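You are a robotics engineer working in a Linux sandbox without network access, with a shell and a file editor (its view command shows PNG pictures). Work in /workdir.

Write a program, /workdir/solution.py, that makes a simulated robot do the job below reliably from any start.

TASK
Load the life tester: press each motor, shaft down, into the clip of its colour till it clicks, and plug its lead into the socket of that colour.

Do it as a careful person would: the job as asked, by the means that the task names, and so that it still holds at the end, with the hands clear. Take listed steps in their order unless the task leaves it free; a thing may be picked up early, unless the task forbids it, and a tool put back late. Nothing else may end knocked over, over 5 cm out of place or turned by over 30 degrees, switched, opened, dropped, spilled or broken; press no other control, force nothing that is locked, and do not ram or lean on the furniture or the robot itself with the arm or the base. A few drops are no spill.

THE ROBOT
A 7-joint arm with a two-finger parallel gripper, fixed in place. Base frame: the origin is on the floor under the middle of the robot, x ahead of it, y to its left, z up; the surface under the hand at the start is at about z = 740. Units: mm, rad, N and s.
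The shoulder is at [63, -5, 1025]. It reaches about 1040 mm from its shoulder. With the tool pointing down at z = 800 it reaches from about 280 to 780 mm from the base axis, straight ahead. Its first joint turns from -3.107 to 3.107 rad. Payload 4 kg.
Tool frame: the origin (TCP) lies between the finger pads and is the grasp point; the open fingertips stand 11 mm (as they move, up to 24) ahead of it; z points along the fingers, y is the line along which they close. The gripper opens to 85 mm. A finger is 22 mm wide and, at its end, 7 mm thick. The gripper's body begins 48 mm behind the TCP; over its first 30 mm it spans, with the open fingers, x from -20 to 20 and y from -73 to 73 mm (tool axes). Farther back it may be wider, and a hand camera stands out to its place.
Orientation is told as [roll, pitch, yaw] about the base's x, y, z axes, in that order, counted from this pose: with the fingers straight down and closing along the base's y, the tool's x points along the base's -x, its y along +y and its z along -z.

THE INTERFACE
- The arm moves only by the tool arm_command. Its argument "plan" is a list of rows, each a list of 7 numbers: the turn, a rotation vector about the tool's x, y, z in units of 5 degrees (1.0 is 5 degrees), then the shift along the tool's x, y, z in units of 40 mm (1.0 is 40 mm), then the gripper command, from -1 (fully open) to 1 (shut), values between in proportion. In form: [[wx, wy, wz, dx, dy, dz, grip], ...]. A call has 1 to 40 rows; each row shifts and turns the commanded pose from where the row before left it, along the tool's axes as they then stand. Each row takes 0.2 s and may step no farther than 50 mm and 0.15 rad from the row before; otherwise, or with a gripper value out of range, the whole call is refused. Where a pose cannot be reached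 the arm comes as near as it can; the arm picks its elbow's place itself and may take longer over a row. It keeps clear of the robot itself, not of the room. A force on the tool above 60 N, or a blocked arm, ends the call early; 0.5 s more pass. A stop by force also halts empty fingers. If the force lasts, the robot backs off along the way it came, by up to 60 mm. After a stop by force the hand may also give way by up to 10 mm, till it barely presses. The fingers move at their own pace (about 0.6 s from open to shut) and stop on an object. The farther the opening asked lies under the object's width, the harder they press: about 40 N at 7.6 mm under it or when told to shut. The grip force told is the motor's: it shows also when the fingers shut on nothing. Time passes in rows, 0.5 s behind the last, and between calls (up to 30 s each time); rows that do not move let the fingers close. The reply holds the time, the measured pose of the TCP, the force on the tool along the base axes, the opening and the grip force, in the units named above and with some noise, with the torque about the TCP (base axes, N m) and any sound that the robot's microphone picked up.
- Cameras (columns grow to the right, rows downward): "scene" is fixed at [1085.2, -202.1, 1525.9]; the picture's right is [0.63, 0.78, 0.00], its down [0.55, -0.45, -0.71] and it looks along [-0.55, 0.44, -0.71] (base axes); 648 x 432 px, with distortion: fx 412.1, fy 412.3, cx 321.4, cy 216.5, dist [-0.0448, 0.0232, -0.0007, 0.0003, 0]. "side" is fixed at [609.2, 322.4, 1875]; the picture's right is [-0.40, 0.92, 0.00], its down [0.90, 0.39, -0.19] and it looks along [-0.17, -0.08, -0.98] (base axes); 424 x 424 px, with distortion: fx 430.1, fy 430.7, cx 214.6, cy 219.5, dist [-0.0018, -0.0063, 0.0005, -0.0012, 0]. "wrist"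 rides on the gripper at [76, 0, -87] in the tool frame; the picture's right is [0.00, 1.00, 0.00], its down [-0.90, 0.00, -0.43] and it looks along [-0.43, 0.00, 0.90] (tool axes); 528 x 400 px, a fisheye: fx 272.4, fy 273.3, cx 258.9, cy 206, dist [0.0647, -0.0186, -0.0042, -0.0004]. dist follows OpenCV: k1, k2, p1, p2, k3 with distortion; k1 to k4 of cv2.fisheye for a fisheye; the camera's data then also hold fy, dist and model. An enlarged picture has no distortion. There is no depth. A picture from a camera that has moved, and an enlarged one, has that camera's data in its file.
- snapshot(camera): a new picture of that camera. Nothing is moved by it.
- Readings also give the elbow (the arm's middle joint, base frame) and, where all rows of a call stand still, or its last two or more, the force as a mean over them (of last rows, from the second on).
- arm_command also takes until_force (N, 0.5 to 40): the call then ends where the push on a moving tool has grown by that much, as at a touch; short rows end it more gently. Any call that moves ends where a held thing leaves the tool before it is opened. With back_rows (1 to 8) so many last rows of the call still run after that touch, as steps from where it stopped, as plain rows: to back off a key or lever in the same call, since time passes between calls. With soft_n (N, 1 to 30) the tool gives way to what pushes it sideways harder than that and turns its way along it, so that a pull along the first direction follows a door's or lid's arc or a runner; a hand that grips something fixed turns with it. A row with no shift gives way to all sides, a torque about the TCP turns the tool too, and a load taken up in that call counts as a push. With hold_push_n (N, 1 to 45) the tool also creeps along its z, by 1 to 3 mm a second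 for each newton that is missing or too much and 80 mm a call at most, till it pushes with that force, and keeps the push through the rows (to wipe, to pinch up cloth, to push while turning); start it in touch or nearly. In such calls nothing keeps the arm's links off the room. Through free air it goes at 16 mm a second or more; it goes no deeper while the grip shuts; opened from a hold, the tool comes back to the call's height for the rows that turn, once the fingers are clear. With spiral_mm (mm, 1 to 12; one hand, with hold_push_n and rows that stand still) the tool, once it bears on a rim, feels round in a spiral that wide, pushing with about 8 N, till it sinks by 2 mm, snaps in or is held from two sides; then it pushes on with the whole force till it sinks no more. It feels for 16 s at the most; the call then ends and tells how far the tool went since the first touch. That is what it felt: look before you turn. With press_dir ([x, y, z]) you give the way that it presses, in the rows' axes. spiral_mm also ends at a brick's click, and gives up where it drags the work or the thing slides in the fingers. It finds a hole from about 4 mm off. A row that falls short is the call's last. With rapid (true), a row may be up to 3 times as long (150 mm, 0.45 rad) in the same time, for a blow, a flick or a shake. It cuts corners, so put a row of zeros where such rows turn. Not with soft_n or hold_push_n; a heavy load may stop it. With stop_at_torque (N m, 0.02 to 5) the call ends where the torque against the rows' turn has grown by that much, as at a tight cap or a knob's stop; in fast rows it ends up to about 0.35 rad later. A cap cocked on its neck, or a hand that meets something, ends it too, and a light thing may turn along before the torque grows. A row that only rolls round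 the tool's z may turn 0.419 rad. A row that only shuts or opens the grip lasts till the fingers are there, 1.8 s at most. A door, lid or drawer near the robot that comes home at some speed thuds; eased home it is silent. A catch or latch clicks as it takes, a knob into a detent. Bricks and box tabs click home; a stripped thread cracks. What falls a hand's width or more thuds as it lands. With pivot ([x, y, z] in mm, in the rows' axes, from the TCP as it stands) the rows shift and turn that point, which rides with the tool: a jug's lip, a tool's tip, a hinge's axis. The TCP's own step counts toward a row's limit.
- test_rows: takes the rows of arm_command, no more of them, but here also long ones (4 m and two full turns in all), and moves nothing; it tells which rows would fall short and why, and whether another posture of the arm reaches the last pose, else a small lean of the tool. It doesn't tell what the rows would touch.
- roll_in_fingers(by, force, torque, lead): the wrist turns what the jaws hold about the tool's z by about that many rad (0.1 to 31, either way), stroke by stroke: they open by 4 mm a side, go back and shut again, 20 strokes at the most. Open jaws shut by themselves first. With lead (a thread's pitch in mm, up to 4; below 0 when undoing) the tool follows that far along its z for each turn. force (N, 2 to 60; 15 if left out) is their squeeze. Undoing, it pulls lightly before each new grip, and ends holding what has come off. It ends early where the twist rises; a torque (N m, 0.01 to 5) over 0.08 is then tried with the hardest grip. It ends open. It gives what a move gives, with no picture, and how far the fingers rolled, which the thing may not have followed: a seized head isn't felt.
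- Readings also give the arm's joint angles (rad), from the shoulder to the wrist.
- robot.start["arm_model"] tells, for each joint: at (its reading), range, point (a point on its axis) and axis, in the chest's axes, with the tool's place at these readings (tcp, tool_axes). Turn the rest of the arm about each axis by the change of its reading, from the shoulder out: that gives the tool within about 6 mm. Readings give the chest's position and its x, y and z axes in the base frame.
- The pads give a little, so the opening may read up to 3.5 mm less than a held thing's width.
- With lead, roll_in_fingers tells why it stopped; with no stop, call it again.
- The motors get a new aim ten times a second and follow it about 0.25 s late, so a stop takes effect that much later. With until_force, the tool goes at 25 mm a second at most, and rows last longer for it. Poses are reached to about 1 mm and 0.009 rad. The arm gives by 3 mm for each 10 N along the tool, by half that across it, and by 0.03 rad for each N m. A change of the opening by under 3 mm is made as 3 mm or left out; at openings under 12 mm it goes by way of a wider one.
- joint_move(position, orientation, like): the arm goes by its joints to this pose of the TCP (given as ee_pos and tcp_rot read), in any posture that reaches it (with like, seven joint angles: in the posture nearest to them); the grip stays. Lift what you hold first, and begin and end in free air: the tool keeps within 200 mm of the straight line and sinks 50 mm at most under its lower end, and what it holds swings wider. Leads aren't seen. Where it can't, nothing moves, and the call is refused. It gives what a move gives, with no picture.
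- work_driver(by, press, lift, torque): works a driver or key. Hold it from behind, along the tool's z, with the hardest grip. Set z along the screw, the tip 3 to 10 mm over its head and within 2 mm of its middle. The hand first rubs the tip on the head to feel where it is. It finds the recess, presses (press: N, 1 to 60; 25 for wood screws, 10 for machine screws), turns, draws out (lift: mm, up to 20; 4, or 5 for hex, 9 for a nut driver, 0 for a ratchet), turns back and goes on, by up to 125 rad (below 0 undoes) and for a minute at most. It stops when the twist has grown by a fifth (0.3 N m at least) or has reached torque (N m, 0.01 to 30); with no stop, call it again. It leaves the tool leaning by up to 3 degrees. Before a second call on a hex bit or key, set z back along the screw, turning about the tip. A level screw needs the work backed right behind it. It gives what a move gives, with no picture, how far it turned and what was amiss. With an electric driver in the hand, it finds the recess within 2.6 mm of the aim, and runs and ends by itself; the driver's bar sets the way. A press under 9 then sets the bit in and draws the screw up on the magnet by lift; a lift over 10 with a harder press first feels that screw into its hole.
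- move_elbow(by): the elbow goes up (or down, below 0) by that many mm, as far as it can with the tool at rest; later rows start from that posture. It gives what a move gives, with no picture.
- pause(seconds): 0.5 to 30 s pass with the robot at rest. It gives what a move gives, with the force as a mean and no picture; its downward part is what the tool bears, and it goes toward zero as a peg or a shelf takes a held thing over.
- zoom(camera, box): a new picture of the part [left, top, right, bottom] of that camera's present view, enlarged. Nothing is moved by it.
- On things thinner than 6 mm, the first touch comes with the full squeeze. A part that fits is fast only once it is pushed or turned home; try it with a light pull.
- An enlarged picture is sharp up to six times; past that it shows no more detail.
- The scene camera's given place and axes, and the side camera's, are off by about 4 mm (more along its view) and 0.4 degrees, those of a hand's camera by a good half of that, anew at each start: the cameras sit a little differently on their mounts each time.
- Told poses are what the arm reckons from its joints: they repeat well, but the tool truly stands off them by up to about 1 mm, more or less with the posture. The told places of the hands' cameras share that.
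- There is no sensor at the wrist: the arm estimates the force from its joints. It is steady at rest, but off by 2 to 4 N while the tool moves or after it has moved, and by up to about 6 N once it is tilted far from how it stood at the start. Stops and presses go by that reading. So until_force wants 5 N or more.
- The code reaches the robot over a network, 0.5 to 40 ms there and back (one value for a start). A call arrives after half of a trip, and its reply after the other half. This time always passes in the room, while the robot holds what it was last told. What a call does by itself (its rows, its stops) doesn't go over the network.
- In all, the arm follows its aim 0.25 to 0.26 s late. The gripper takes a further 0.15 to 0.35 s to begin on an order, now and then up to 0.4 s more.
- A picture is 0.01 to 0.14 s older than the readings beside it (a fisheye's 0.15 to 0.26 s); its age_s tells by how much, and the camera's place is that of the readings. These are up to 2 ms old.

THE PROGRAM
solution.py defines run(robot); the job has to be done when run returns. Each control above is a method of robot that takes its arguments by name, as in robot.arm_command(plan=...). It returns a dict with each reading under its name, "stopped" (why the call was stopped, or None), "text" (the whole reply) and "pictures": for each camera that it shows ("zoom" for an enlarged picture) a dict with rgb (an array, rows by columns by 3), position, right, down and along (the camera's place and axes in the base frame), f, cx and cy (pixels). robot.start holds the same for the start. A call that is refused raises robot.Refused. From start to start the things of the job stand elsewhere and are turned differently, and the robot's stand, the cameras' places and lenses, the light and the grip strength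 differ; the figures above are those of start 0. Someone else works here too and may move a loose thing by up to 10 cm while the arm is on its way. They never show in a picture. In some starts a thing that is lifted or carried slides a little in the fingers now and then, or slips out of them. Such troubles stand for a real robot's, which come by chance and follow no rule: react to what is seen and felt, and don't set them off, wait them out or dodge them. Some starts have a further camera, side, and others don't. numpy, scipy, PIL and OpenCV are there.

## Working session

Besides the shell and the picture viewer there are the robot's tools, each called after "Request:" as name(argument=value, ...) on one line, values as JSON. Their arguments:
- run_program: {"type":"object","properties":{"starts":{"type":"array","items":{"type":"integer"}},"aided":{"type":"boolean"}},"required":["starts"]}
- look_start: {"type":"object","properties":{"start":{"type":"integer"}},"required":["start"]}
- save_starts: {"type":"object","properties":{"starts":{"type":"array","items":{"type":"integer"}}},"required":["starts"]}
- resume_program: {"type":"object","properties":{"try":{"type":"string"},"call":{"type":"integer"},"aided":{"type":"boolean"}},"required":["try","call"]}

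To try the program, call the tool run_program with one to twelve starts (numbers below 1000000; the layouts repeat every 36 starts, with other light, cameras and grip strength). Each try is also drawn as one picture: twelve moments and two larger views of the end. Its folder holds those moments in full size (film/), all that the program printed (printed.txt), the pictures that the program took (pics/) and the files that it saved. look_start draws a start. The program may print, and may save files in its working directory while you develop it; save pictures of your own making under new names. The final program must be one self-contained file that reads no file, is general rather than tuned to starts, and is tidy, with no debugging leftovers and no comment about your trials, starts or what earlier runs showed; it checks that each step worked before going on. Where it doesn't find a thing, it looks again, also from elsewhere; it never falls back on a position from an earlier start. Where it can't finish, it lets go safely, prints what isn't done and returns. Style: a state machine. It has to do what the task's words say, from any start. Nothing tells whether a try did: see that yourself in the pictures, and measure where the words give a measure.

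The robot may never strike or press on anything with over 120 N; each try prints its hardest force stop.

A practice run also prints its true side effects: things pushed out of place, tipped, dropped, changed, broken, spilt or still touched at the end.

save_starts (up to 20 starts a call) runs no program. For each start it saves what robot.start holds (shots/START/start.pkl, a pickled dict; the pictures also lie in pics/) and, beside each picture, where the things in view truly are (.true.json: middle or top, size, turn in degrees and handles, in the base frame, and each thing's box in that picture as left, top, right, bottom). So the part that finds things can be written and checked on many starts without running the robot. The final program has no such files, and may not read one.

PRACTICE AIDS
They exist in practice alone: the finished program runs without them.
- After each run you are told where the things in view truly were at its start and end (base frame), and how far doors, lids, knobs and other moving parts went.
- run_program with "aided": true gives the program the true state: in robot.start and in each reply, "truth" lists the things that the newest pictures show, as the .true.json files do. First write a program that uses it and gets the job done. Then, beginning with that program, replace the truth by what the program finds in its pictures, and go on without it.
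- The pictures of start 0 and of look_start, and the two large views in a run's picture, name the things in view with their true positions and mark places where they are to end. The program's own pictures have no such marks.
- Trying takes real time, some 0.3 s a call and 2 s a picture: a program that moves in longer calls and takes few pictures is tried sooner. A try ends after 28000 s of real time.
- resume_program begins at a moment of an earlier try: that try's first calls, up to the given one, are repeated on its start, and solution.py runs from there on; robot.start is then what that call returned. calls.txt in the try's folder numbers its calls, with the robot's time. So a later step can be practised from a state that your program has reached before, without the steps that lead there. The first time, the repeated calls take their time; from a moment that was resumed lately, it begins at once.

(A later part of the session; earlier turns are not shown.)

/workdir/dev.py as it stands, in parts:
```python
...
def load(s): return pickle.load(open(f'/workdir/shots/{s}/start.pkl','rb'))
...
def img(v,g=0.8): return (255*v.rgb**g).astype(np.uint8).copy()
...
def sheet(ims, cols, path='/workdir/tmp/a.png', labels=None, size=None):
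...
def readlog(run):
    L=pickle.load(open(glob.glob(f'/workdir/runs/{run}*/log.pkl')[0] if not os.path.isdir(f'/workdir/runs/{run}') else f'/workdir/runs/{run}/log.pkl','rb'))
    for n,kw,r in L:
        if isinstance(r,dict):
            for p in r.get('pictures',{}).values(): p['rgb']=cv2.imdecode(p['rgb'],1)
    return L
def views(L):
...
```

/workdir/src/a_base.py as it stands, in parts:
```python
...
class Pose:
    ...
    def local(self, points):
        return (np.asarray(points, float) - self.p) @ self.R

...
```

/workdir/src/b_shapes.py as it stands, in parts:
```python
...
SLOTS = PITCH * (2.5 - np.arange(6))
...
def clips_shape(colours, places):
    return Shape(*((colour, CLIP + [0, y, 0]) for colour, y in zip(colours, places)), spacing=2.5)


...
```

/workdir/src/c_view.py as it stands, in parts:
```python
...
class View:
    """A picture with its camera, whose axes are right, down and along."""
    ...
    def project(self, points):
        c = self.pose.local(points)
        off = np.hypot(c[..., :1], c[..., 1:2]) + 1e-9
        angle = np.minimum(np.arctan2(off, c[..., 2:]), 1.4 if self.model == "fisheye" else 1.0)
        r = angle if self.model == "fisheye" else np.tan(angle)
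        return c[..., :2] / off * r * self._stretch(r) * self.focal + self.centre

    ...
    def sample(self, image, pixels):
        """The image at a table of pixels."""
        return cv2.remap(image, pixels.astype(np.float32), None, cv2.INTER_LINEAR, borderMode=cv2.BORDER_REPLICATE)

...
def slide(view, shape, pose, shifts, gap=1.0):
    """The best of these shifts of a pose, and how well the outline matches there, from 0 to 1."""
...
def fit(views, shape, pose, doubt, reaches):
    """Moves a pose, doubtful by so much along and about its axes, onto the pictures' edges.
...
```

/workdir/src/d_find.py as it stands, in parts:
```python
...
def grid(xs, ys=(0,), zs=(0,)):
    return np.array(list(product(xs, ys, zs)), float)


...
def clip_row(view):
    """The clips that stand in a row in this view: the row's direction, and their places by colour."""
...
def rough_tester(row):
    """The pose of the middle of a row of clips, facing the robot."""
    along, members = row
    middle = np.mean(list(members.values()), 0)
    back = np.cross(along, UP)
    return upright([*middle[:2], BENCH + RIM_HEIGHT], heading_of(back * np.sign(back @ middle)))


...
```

View /workdir/tmp/a.png

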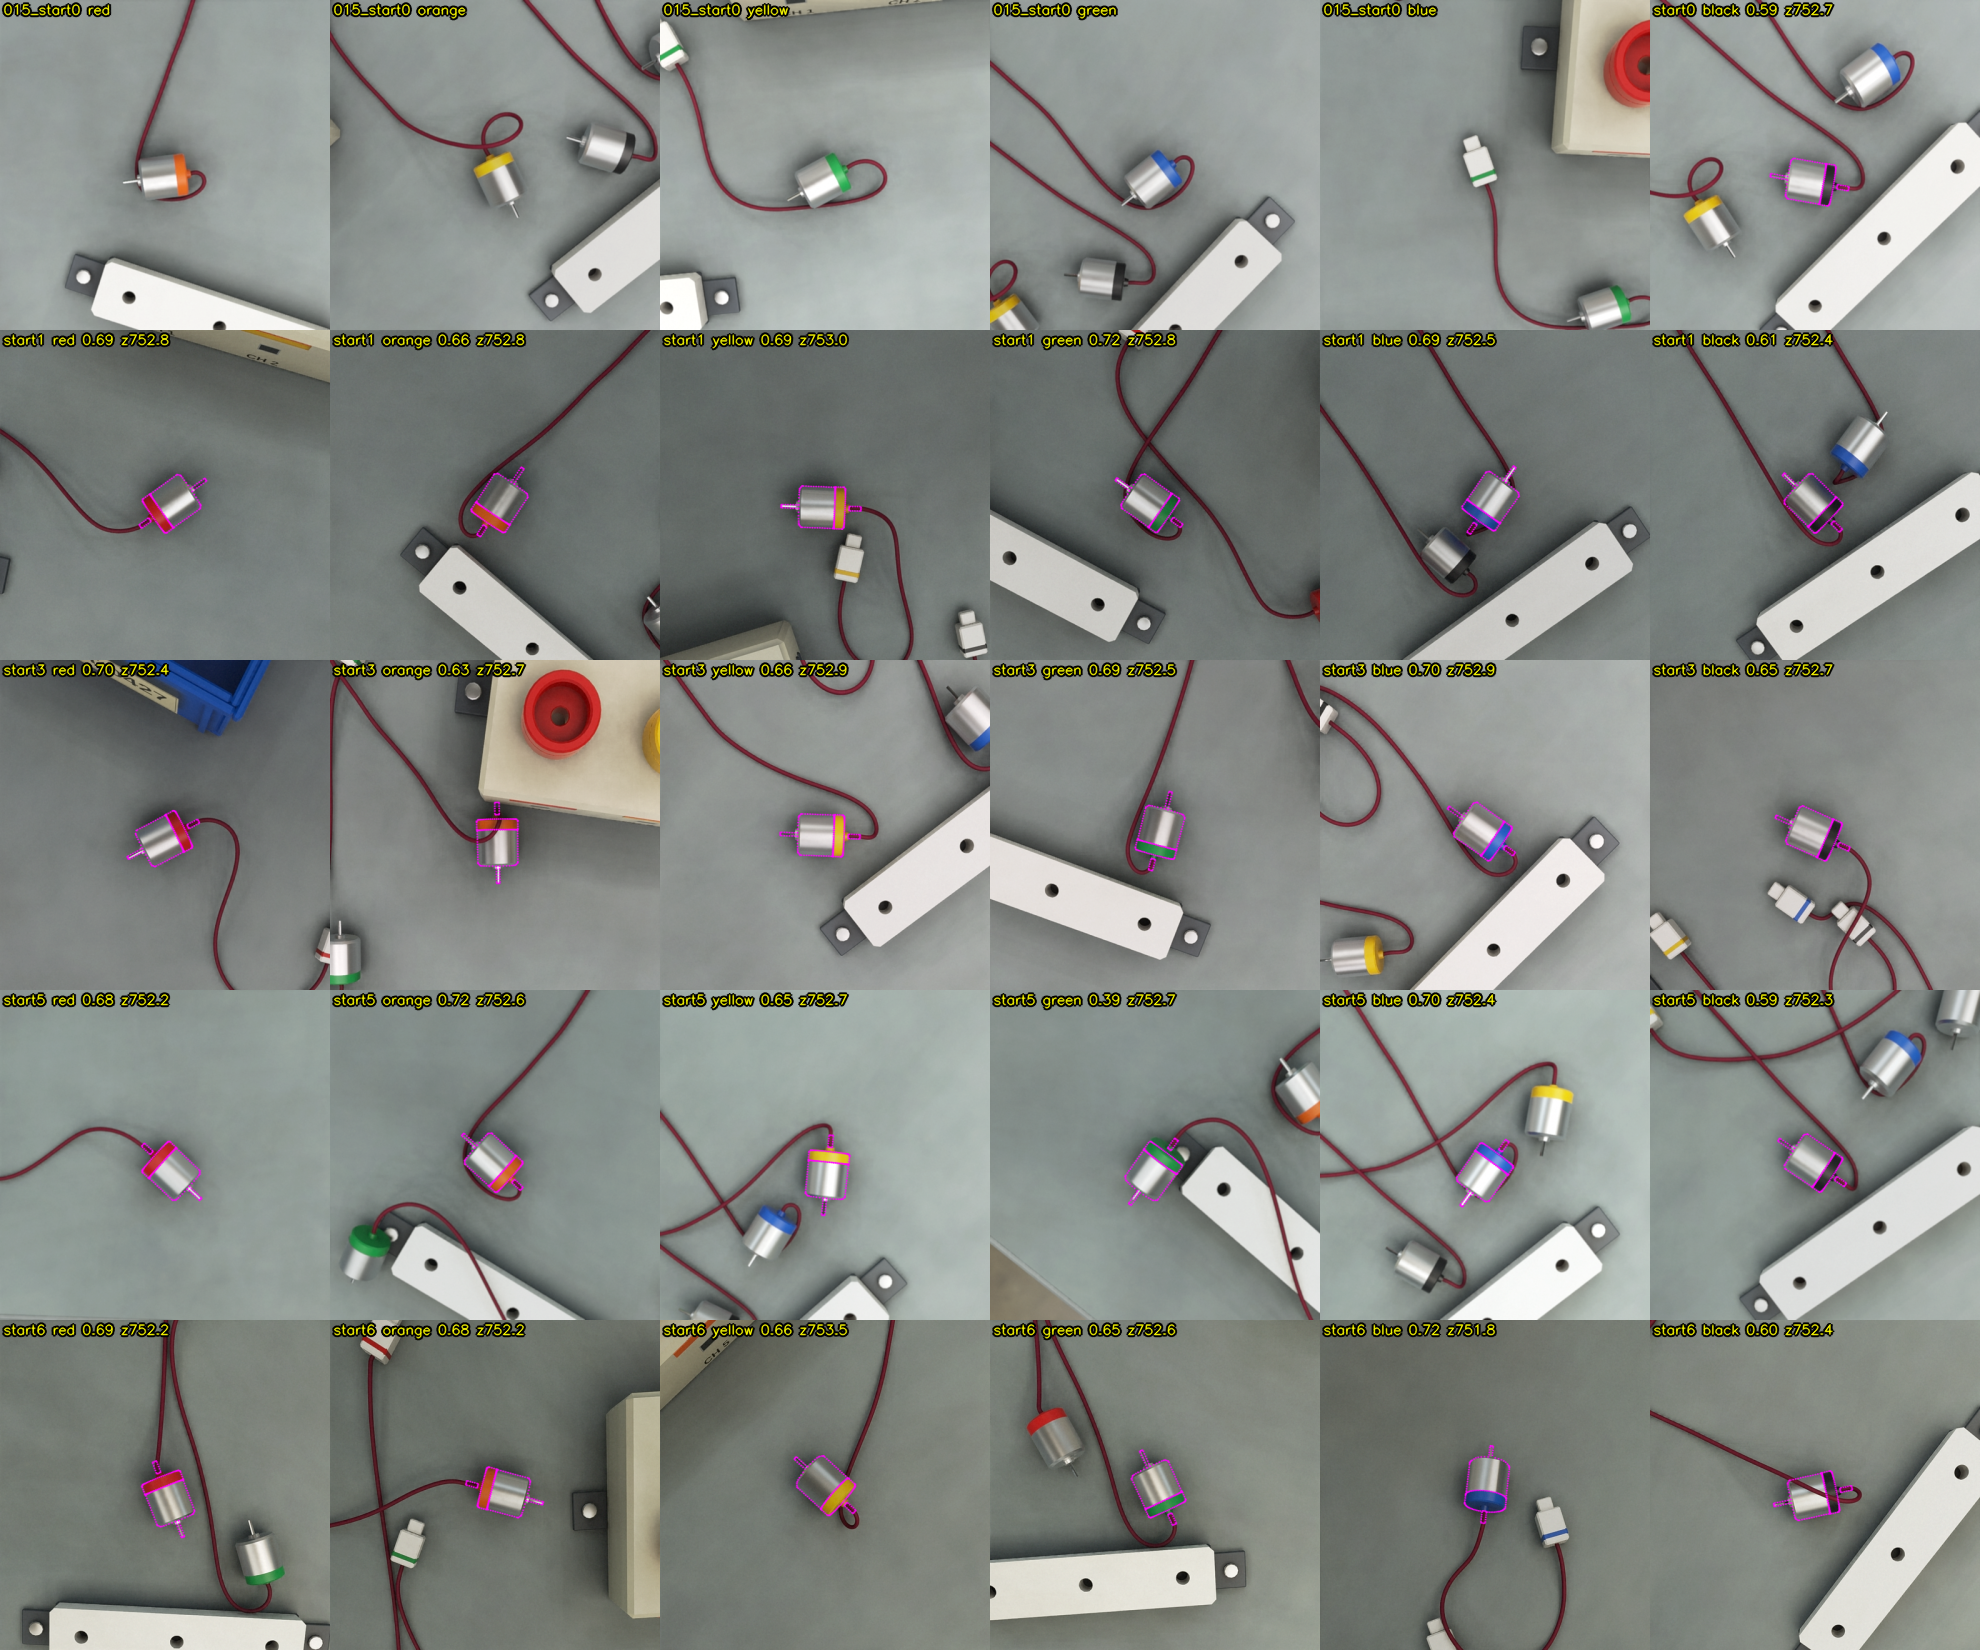

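```bash
cd /workdir && cat ex4.py | head -70; echo ------; cat ex5.py; cat runs/013_start0/printed.txt | cut -c1-330 | tail -50
```

```text
yaw=0.7827
d=np.array([np.cos(yaw),np.sin(yaw),0]); l=np.array([-d[1],d[0],0])
C=np.array([602.4,319.1,808.7])-[.65,.95,-.28]+l*31
def go(A):
    h=2.743; a=np.array([np.cos(h),np.sin(h),0]); cap=np.array([405.7,324.0,752.3])-[.65,.95,-.28]
    th=np.radians(40); g=way(cap+a*4.5+Z*(-3.5),[h,0,th],[0,0,23]); R=axes(g); rel=R.T@(cap-g[:3])
    paths=[]
    for lean in (-1.3,-1,-.7,.7,1,1.3):
        for wind in (-1,0,1):
            ang=[yaw+np.pi+lean+2*np.pi*wind,0,th-np.pi/2]
            if abs(ang[0]-h)>6: continue
            paths.append([g+[0,0,150,0,0,0],g-np.r_[R[:,2]*40,0,0,0],g,g+[0,0,230,0,0,0],way(C-d*150+Z*200,ang,rel),way(C-d*150+Z*70,ang,rel),way(C+Z*50,ang,rel),way(C+Z*30,ang,rel)])
    m,q=choose(A.K,paths,[2,1,3,16,2,3,1]); P([(round(p[-1][3]-yaw-np.pi,1),round(x,2)) for p,x in zip(paths,m)])
    W=paths[m.argmax()]
    jumpq(A,W[0],q[m.argmax()])
    A.grip=gripcmd(45)
    follow(A,W[0],W[1]); follow(A,W[1],W[2],15)
    A.grip=1; still(A)
    follow(A,W[2],W[3],30)
    follow(A,W[3],W[4],30)
    follow(A,W[4],W[5],20)
    follow(A,W[5],W[6],20); still(A); A.zoom(C+Z*20,100)
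    follow(A,W[6],W[7],10); still(A); A.zoom(C+Z*10,100)
    for k in range(14):
        r=A.take(A.robot.arm_command(plan=[[0,0,0,*(A.R.T@(-Z*2)/40),1]]),'down')
        if r['ft_force'][2]>45 or 'heard' in r['text']: break
    A.zoom(C+Z*10,100)
    A.grip=gripcmd(40); still(A)
    A.go(A.p-A.R[:,2]*50); still(A); A.zoom(C,100)
    A.go(A.p+Z*120); plugit(A)

def box(x0,x1,w,h,c):
    return np.array([[x,sy*(w-c*a),sz*(h-c*b)] for sy in(-1,1) for sz in(-1,1) for x,a,b in [(x0,1,1),(x1,1,1),(x0+c,0,1),(x0+c,1,0),(x1-c,0,1),(x1-c,1,0)]])
PL=[box(-21,0,7.5,6,1),box(-1,8,4.5,3.05,.75)]
CAL=np.array([-2.12,2.42,0.76,-0.27,0.28,0.05])
def cal(c):
    c=shifted(c,CAL); c['position']=c['position']-[.65,.95,-.28]; return c
def pose(x,p,R): return p+R@x[:3],R@Rot.from_rotvec(x[3:6]/100).as_matrix()
def fitobj(c,shapes,p,R,sig,reach):
    def model(x):
        pp,RR=pose(x,p,R); return [v@RR.T+pp for v in shapes]
    x,res,_=fit([c],model,np.zeros(6),np.array(sig),reach,minc=4); P('fit',np.round(x,2),np.median(np.abs(res[0])))
    SH.append((c,model(x)))
    return pose(x,p,R)
SH=[]
def plugit(A):
    t=[t for t in A.robot.snapshot(camera='side')['truth'] if t['name']=='green-banded plug'][0]; P(t)
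    h=np.radians(t['yaw']+90); n=np.array([np.cos(h),np.sin(h),0]); 
    if n@d>0: h+=np.pi; n=-n
    sh=np.array(t['centre'])+n*6.5-[1,1,0]; R=Rot.from_euler('z',h).as_matrix()
    S=C-d*40.1-Z*44.3
    paths=[]
    g=way(sh-n*14-Z*4,[h+np.pi,0,0],[0,0,23.5]); rel=axes(g).T@(sh-g[:3])
    for wind in (-2,-1,0,1):
        ang=[yaw+np.pi+2*np.pi*wind,0,0]
        if abs(ang[0]-g[3])>4.5: continue
        paths.append([g+[0,0,150,0,0,0],g+[0,0,40,0,0,0],g,g+[0,0,30,0,0,0],way(S-d*55+Z*8,ang,rel),way(S-d*16,ang,rel)])
    m,q=choose(A.K,paths,[2,1,1,16,2]); P(m); W=paths[m.argmax()]
    jumpq(A,W[0],q[m.argmax()]); A.grip=gripcmd(32); follow(A,W[0],W[1]); still(A)
    c=cal(A.zoom(sh,45)); sh,R=fitobj(c,PL,sh,R,[3,3,.5,1,1,5],[25,20,12,8,4,3])
    n=R[:,0]*[1,1,0]; h2=np.arctan2(n[1],n[0]); h+=(h2-h+np.pi)%(2*np.pi)-np.pi
    g=way(sh-n*14-Z*4,[h+np.pi,0,0],[0,0,23.5])
    follow(A,W[1],g,15); A.grip=1; still(A)
    rp,rR=A.R.T@(sh-A.p),A.R.T@R
    follow(A,g,W[3]); follow(A,W[3],W[4]); szoom(A,S,50); follow(A,W[4],W[5],20)
    Rt=Rot.from_euler('z',yaw).as_matrix()
    for it in range(2):
        still(A); c=cal(A.zoom(S,70))
        pp,pR=fitobj(c,PL,A.p+A.R@rp,A.R@rR,[1,1,1,2,2,2],[10,6,4,3])
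        sock=[np.array([[0,-5.2,-3.67],[0,-5.2,3.67],[0,5.2,3.67],[0,5.2,-3.67]]),np.array([[0,-18,14.2],[0,-18,20.1],[0,18,20.1],[0,18,14.2]])]
------
W0=dict(f=272.4,fy=273.3,cx=258.9,cy=206,dist=[0.0647,-0.0186,-0.0042,-0.0004],model='fisheye',rgb=None)
def push(A,dirn,fmax,step=1.5,n=40):
    tot=0; f0=np.array(A.r['ft_force'])*0
    for k in range(n):
        r=A.take(A.robot.arm_command(plan=[[0,0,0,*(A.R.T@(dirn*step)/40),1]]),'push'); tot+=step
        if 'heard' in r['text'] or -(r['ft_force']@dirn)>fmax: break
    f=-(r['ft_force']@dirn)
    while f>4 and tot>0:
        r=A.take(A.robot.arm_command(plan=[[0,0,0,*(A.R.T@(-dirn*4)/40),1]]),'back'); tot-=4; f=-(r['ft_force']@dirn)
def run(robot):
    st=pickle.load(open('/workdir/tmp/s0.pkl','rb')) if 0 else None
    robot.start['pictures']={'wrist':W0}
    A=Arm(robot); A.grip=1
    try:
        r=A.take(robot.arm_command(plan=[[0,0,0,0,0,0,1]]*3,hold_push_n=35,spiral_mm=4,press_dir=list(A.R.T@-Z)),'spiral')
        A.zoom(C+Z*10,100)
        if 'heard' not in r['text']: push(A,-Z,48,2.5)
        A.zoom(C+Z*10,100)
        A.grip=gripcmd(40); still(A)
        A.go(A.p-A.R[:,2]*50); still(A); A.zoom(C,100)
        A.go(A.p+Z*120); plugit(A)
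    finally: pickle.dump(A.log,open('log.pkl','wb')); open('log.txt','w').write('\n'.join(LOG))
def plugit(A):
    t=[t for t in A.robot.snapshot(camera='side')['truth'] if t['name']=='green-banded plug'][0]; P(t)
    h=np.radians(t['yaw']+90); n=np.array([np.cos(h),np.sin(h),0]); 
    if n@d>0: h+=np.pi; n=-n
    sh=np.array(t['centre'])+n*10-[1,1,1]; R=Rot.from_euler('z',h).as_matrix()
    S=C-d*39.2-Z*43.3
    h=(h+2*np.pi)%(2*np.pi)-2*np.pi
    g=way(sh-n*15-Z*3,[h+np.pi,0,0],[0,0,23.5]); rel=axes(g).T@(sh-g[:3])
    ang=[yaw+np.pi,0,0]
    W=[g+[0,0,150,0,0,0],g+[0,0,40,0,0,0],g,g+[0,0,30,0,0,0],way(S-d*55+Z*8,ang,rel),way(S-d*16,ang,rel)]
    A.take(A.robot.joint_move(position=[float(x) for x in W[0][:3]],orientation=[float(x) for x in rpy(axes(W[0]))]),'jm')
    A.grip=gripcmd(32); follow(A,W[0],W[1]); still(A)
    c=cal(A.zoom(sh,55)); sh,R=fitobj(c,PL,sh,R,[3,3,.5,1,1,5],[20,12,8,4,3])
    n=R[:,0]*[1,1,0]; h2=np.arctan2(n[1],n[0]); h+=(h2-h+np.pi)%(2*np.pi)-np.pi
    g=way(sh-n*15-Z*3,[h+np.pi,0,0],[0,0,23.5])
    follow(A,W[1],g,15); A.grip=1; still(A); z0=A.p[2]; A.zoom(sh,60)
    rp,rR=A.R.T@(sh-A.p),A.R.T@R
    follow(A,g,W[3]); follow(A,W[3],W[4]); follow(A,W[4],W[5],20)
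    Rt=Rot.from_euler('z',yaw).as_matrix()
    for it in range(2):
        still(A); c=cal(A.zoom(S,70))
        sock=[np.array([[0,-5.2,-3.67],[0,-5.2,3.67],[0,5.2,3.67],[0,5.2,-3.67]]),np.array([[0,-18,14.2],[0,-18,20.1],[0,18,20.1],[0,18,14.2]])]
        sp,sR=fitobj(c,sock,S,Rt,[1,1,1,.3,.3,.3],[10,6,4,3])
        pp=A.p+A.R@(rp*[1,0,1]); e=sR.T@(sp-pp); P('err',e,z0+22-A.p[2]); e[2]=z0+22-A.p[2]
        A.go(A.p+sR@(e-[11 if it else 14,0,0]),step=5)
    push(A,d,45)
    A.zoom(S,70); A.grip=gripcmd(24); still(A); A.go(A.p+Z*30); A.zoom(S,70); A.go(A.p+Z*120);still(A); A.zoom(S,40)
    pickle.dump(SH,open('sh.pkl','wb'))
```

```bash
cd /workdir && python - <<'E'
exec(open('dev.py').read())
L=pickle.load(open('runs/013_start0/log.pkl','rb'))
print(type(L),len(L),type(L[0]))
for x in L[:2]:
    r=x[1] if isinstance(x,tuple) else x
    print([k for k in r] if isinstance(r,dict) else x)
    if isinstance(r,dict): print(r.get('text'))
E
cut -c1-260 runs/013_start0/log.txt | sed -n '1,8p;38,62p'; ls runs/013_start0 runs/013_start0/pics | head -60
```

```text
<class 'list'> 69 <class 'tuple'>
['stopped', 'text', 'time', 'ee_pos', 'tcp_rot', 'ft_force', 'moment', 'width', 'grip_force', 'joint angles', 'elbow', "joints allow a turn about the tool's z of", 'chest position', 'chest axes', 'truth', 'pictures', 'arm_model']
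time: 21.0
ee_pos: [567.9, 347.0, 843.4]
tcp_rot: [-0.003, -0.876, -0.513]
ft_force: [-2.6, 1.0, -0.5]
moment: [-0.2, -0.23, 0.12]
width: 24.7
grip_force: 39.6
joint angles: [0.857, 0.962, -0.244, 1.447, 1.25, 1.183, 0.838]
elbow: [290.1, 257.0, 1266.9]
joints allow a turn about the tool's z of: [5.411, -2.269]
chest position: [-0.1, 0.0, 1024.9]
chest axes: [[1.0, 0.0, 0.0], [0.0, 1.0, 0.0], [0.0, 0.0, 1.0]]
['stopped', 'text', 'time', 'ee_pos', 'tcp_rot', 'ft_force', 'mean force', 'moment', 'width', 'grip_force', 'joint angles', 'elbow', "joints allow a turn about the tool's z of", 'the tool went since the first touch', 'chest position', 'chest axes', 'stopped in row 3', 'truth', 'pictures']
time: 24.5
ee_pos: [565.2, 346.6, 833.6]
tcp_rot: [-0.009, -0.915, -0.532]
ft_force: [-0.8, 1.7, 0.6]
mean force: [-3.56, -0.01, 9.72]
moment: [-0.39, -0.09, -0.16]
width: 24.3
grip_force: 40.4
joint angles: [0.892, 1.0, -0.216, 1.428, 1.253, 1.213, 0.796]
elbow: [286.0, 272.0, 1252.9]
joints allow a turn about the tool's z of: [5.411, -2.269]
the tool went since the first touch: [-2.4, -0.2, -8.2]
chest position: [-0.1, 0.0, 1024.9]
chest axes: [[1.0, 0.0, 0.0], [0.0, 1.0, 0.0], [0.0, 0.0, 1.0]]
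stopped in row 3: it sank and bears again, or is held from two sides; the commanded pose is now the measured one
0 start t 21.0 p [567.9, 347.0, 843.4] rot [-0.003, -0.876, -0.513] F [-2.6, 1.0, -0.5] w 24.7 39.6 q [0.857, 0.962, -0.244, 1.447, 1.25, 1.183, 0.838] []
1 spiral t 24.5 p [565.2, 346.6, 833.6] rot [-0.009, -0.915, -0.532] F [-0.8, 1.7, 0.6] w 24.3 40.4 q [0.892, 1.0, -0.216, 1.428, 1.253, 1.213, 0.796] ['mean force: [-3.56, -0.01, 9.72]', 'the tool went since the first touch: [-2.4, -0.2, -8.2]', 'stopped in r
3 push t 25.3 p [565.7, 347.4, 833.6] rot [-0.004, -0.916, -0.539] F [-2.4, 0.7, 4.2] w 24.3 39.8 q [0.892, 1.004, -0.216, 1.424, 1.255, 1.213, 0.792] []
4 push t 26.0 p [565.6, 347.4, 833.6] rot [-0.002, -0.918, -0.541] F [-3.8, -0.1, 7.3] w 24.3 39.5 q [0.894, 1.004, -0.215, 1.424, 1.255, 1.215, 0.791] []
5 push t 26.8 p [565.6, 347.4, 833.5] rot [-0.002, -0.922, -0.543] F [-5.3, -0.9, 11.6] w 24.3 39.4 q [0.895, 1.005, -0.213, 1.424, 1.257, 1.215, 0.789] []
6 push t 27.5 p [565.6, 347.5, 833.5] rot [0.0, -0.923, -0.542] F [-6.2, -1.7, 14.9] w 24.3 39.2 q [0.897, 1.007, -0.213, 1.422, 1.257, 1.216, 0.787] []
7 push t 28.2 p [565.5, 347.5, 833.4] rot [0.0, -0.925, -0.545] F [-7.7, -2.3, 19.2] w 24.7 40.1 q [0.899, 1.009, -0.211, 1.422, 1.258, 1.218, 0.785] []
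8 push t 29.0 p [565.4, 347.5, 833.4] rot [0.0, -0.928, -0.544] F [-8.8, -2.8, 22.1] w 24.7 39.8 q [0.899, 1.009, -0.209, 1.422, 1.258, 1.22, 0.784] []
40 follow t 59.2 p [502.9, 262.9, 792.4] rot [0.002, 0.005, 0.782] F [0.8, 2.1, 1.3] w 15.2 39.9 q [0.002, 1.054, -1.021, 1.557, 0.972, 1.112, 2.66] []
41 follow t 60.2 p [530.0, 290.8, 785.9] rot [-0.007, 0.002, 0.789] F [-0.3, -0.4, 1.4] w 15.2 40.0 q [0.075, 1.105, -1.002, 1.415, 0.974, 1.157, 2.709] []
42 still t 60.9 p [530.0, 290.5, 786.4] rot [-0.007, 0.0, 0.789] F [-0.1, -0.3, 1.8] w 15.2 39.9 q [0.073, 1.103, -1.002, 1.417, 0.974, 1.155, 2.707] ['mean force: [-0.08, -0.27, 1.72]']
fit [ 1.49 -0.11  0.85 -0.04 -0.06  0.04] 0.8176235385328534
err [17.1472724  -0.07115592  0.28282055] 0.8000000000000682
44 go t 61.7 p [533.1, 293.2, 787.4] rot [-0.007, 0.002, 0.789] F [0.4, -0.3, 1.3] w 15.2 39.8 q [0.08, 1.108, -1.002, 1.4, 0.97, 1.164, 2.716] []
45 still t 62.4 p [532.9, 293.4, 787.2] rot [-0.007, 0.0, 0.789] F [0.8, 0.2, 1.1] w 15.2 39.6 q [0.08, 1.108, -1.002, 1.4, 0.972, 1.162, 2.714] ['mean force: [0.58, 0.13, 0.99]']
fit [ 1.7  -0.13  0.62  0.04 -0.09 -0.04] 0.17354536532907575
err [13.25417505 -0.08811135 -0.7513061 ] 0.0
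47 go t 63.2 p [534.1, 295.2, 787.1] rot [-0.007, 0.0, 0.789] F [-0.2, -0.3, -0.3] w 15.2 39.8 q [0.084, 1.11, -1.002, 1.391, 0.97, 1.166, 2.717] []
48 push t 64.0 p [535.3, 296.1, 787.5] rot [-0.007, 0.0, 0.789] F [-0.1, -0.4, 0.6] w 15.2 40.2 q [0.087, 1.112, -1.002, 1.386, 0.97, 1.169, 2.719] []
49 push t 64.7 p [535.6, 297.0, 787.4] rot [-0.007, 0.0, 0.789] F [0.2, -0.3, 0.4] w 15.2 40.1 q [0.089, 1.114, -1.0, 1.381, 0.97, 1.171, 2.721] []
50 push t 65.5 p [536.6, 298.0, 786.4] rot [-0.007, 0.003, 0.789] F [0.6, -0.6, -4.2] w 15.2 39.6 q [0.093, 1.117, -0.998, 1.374, 0.969, 1.175, 2.724] []
51 push t 66.2 p [537.3, 298.4, 786.4] rot [-0.005, 0.005, 0.789] F [-3.1, -2.2, -0.6] w 15.2 40.0 q [0.094, 1.121, -0.998, 1.367, 0.967, 1.18, 2.73] []
52 push t 66.9 p [537.4, 298.7, 786.4] rot [-0.007, 0.009, 0.787] F [-4.7, -4.9, 0.3] w 15.2 39.5 q [0.098, 1.121, -0.998, 1.361, 0.965, 1.183, 2.73] []
53 push t 67.7 p [537.3, 299.1, 786.1] rot [-0.005, 0.011, 0.789] F [-7.6, -6.3, 0.8] w 15.2 39.5 q [0.099, 1.122, -0.998, 1.356, 0.963, 1.189, 2.733] []
54 push t 68.4 p [537.4, 299.4, 786.2] rot [-0.005, 0.014, 0.789] F [-9.2, -7.9, 1.6] w 14.8 39.3 q [0.101, 1.124, -0.998, 1.353, 0.962, 1.192, 2.735] []
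55 push t 69.1 p [537.4, 299.5, 786.2] rot [-0.005, 0.016, 0.789] F [-10.6, -9.3, 2.1] w 14.8 39.8 q [0.105, 1.124, -0.997, 1.349, 0.962, 1.196, 2.737] []
56 push t 69.9 p [537.4, 299.7, 786.4] rot [-0.007, 0.019, 0.791] F [-13.0, -11.7, 3.7] w 14.8 40.2 q [0.108, 1.127, -0.997, 1.342, 0.958, 1.203, 2.74] []
57 push t 70.6 p [537.5, 299.8, 786.4] rot [-0.005, 0.023, 0.79] F [-15.9, -12.8, 4.3] w 14.8 39.9 q [0.108, 1.129, -0.997, 1.337, 0.956, 1.206, 2.744] []
58 push t 71.4 p [539.9, 302.1, 786.5] rot [-0.004, 0.021, 0.792] F [-14.5, -9.1, 1.5] w 14.8 40.0 q [0.113, 1.133, -0.997, 1.326, 0.956, 1.208, 2.749] []
59 push t 72.1 p [541.6, 304.0, 786.3] rot [-0.003, 0.017, 0.791] F [-11.8, -7.2, 1.4] w 14.8 39.6 q [0.115, 1.134, -0.997, 1.319, 0.956, 1.208, 2.752] ['heard: snap']
60 back t 72.8 p [541.6, 303.9, 786.2] rot [-0.005, 0.007, 0.791] F [-4.7, -1.5, -1.7] w 14.8 39.6 q [0.11, 1.129, -0.997, 1.335, 0.962, 1.192, 2.744] []
61 back t 73.6 p [541.5, 303.8, 786.1] rot [-0.005, -0.002, 0.791] F [0.7, 4.8, -4.9] w 14.8 40.0 q [0.105, 1.124, -0.997, 1.349, 0.967, 1.178, 2.735] []
63 still t 75.0 p [541.6, 303.8, 786.2] rot [-0.005, -0.002, 0.791] F [-0.9, 1.8, -0.7] w 23.6 0.0 q [0.105, 1.124, -0.997, 1.347, 0.967, 1.178, 2.735] ['mean force: [-0.85, 1.53, -1.21]']
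runs/013_start0:
calls.txt
film
film.png
log.pkl
log.txt
pics
printed.txt
sh.pkl
solution.py

runs/013_start0/pics:
023_zoom.json
023_zoom.png
050_zoom.json
050_zoom.png
054_zoom.json
054_zoom.png
057_side.json
057_side.png
062_zoom.json
062_zoom.png
065_zoom.json
065_zoom.png
071_zoom.json
071_zoom.png
074_zoom.json
074_zoom.png
092_zoom.json
092_zoom.png
096_zoom.json
096_zoom.png
099_zoom.json
099_zoom.png
```

```bash
cd /workdir && cat > t9.py <<'E'
exec(open('dev.py').read())
ims=[];labs=[]
for run in sorted(glob.glob('runs/01[45]_*')):
    run=run[5:]
    if run.endswith('t4'): continue
    L=readlog(run); V=views(L); v=V[0]
    row=clip_row(v); T=rough_tester(row); T0=rough_tester(clip_row(View(L[0][2]['pictures']['scene'])))
    order=sorted(row[1],key=lambda c:-T.local(row[1][c])[1])
    sh=clips_shape(order,SLOTS)
    T1,_=slide(v,sh,T,grid(np.arange(-8,8.1),np.arange(-8,8.1)))
    T2,share=fit([v],sh,T1,(3,3,3,0,0,0.02),(3,2,1,.7))
    T3,share3=fit([v,V[2]],sh,T1,(3,3,3,0,0,0.02),(3,2,1,.7))
    print(run,len(order),T2.p,round(T2.heading,4),round(share,2),T2.local(T0.p),T2.local(T3.p),round(share3,2))
    if len(ims)<4:
        g=grid(np.arange(-90,110,.5),np.arange(230,-230,-.5),[-20.5]).reshape(400,-1,3)[::-1]
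        im=v.sample(img(v),v.project(T2(g)))
        for x in (-40,0,40,60,80): im[int(399-(x+90)*2),::4]=(255,0,255)
        for y in (-180,180,-200,200): im[::4,int((230-y)*2)]=(255,0,255)
        ims.append(im)
sheet(ims,2)
E
python t9.py
```

```text
014_start15 6 [ 565.93 -282.04  810.25] -0.7819 1.0 [-3.64  1.36  0.25] [0.11 0.31 0.54] 0.98
014_start2 6 [493.48 494.37 809.24] 0.7942 0.99 [ -6.98 -12.     1.26] [-0.02  0.94 -0.43] 0.88
015_start0 6 [599.71 319.61 810.52] 0.785 1.0 [-4.68 -5.28 -0.02] [ 0.06 -0.48  0.25] 0.97
015_start1 6 [599.72   0.04 810.53] -0.0011 1.0 [ 1.39 -4.18 -0.03] [-0.04 -0.44 -0.38] 0.99
015_start10 6 [635.9  352.99 811.38] 0.7869 1.0 [ 5.4   8.78 -0.88] [-0.04  0.04 -0.39] 0.98
015_start11 6 [ 550.82 -297.62  810.65] 0.0054 0.99 [-20.79   2.94  -0.15] [-0.06  0.51  0.2 ] 0.96
015_start12 6 [ 550.47 -349.8   811.27] 0.0034 0.99 [-4.83 -7.42 -0.77] [-0.05  0.29 -0.32] 0.98
015_start3 6 [599.52 -98.34 810.36] 0.0011 0.99 [ 1.1  12.66  0.14] [ 0.   -0.06 -0.12] 0.98
015_start5 6 [649.87 -48.52 809.86] 0.0029 1.0 [-16.43 -15.02   0.64] [-0.11 -0.01 -0.36] 0.97
015_start6 6 [ 597.64 -297.31  810.71] 0.0024 0.99 [ 0.45 -5.04 -0.21] [ 0.03  0.33 -0.26] 0.95
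015_start7 6 [ 599.82 -198.62  811.18] -0.0039 1.0 [ 2.64 -8.38 -0.68] [ 0.   -0.65 -0.23] 0.97
015_start8 6 [ 598.26 -299.47  810.92] 0.0014 1.0 [  7.87 -10.95  -0.42] [-0.06  0.09 -1.  ] 0.98
015_start9 6 [599.44  98.38 810.7 ] 0.0003 1.0 [ 0.54  8.89 -0.2 ] [ 0.01  0.03 -0.19] 0.98
```

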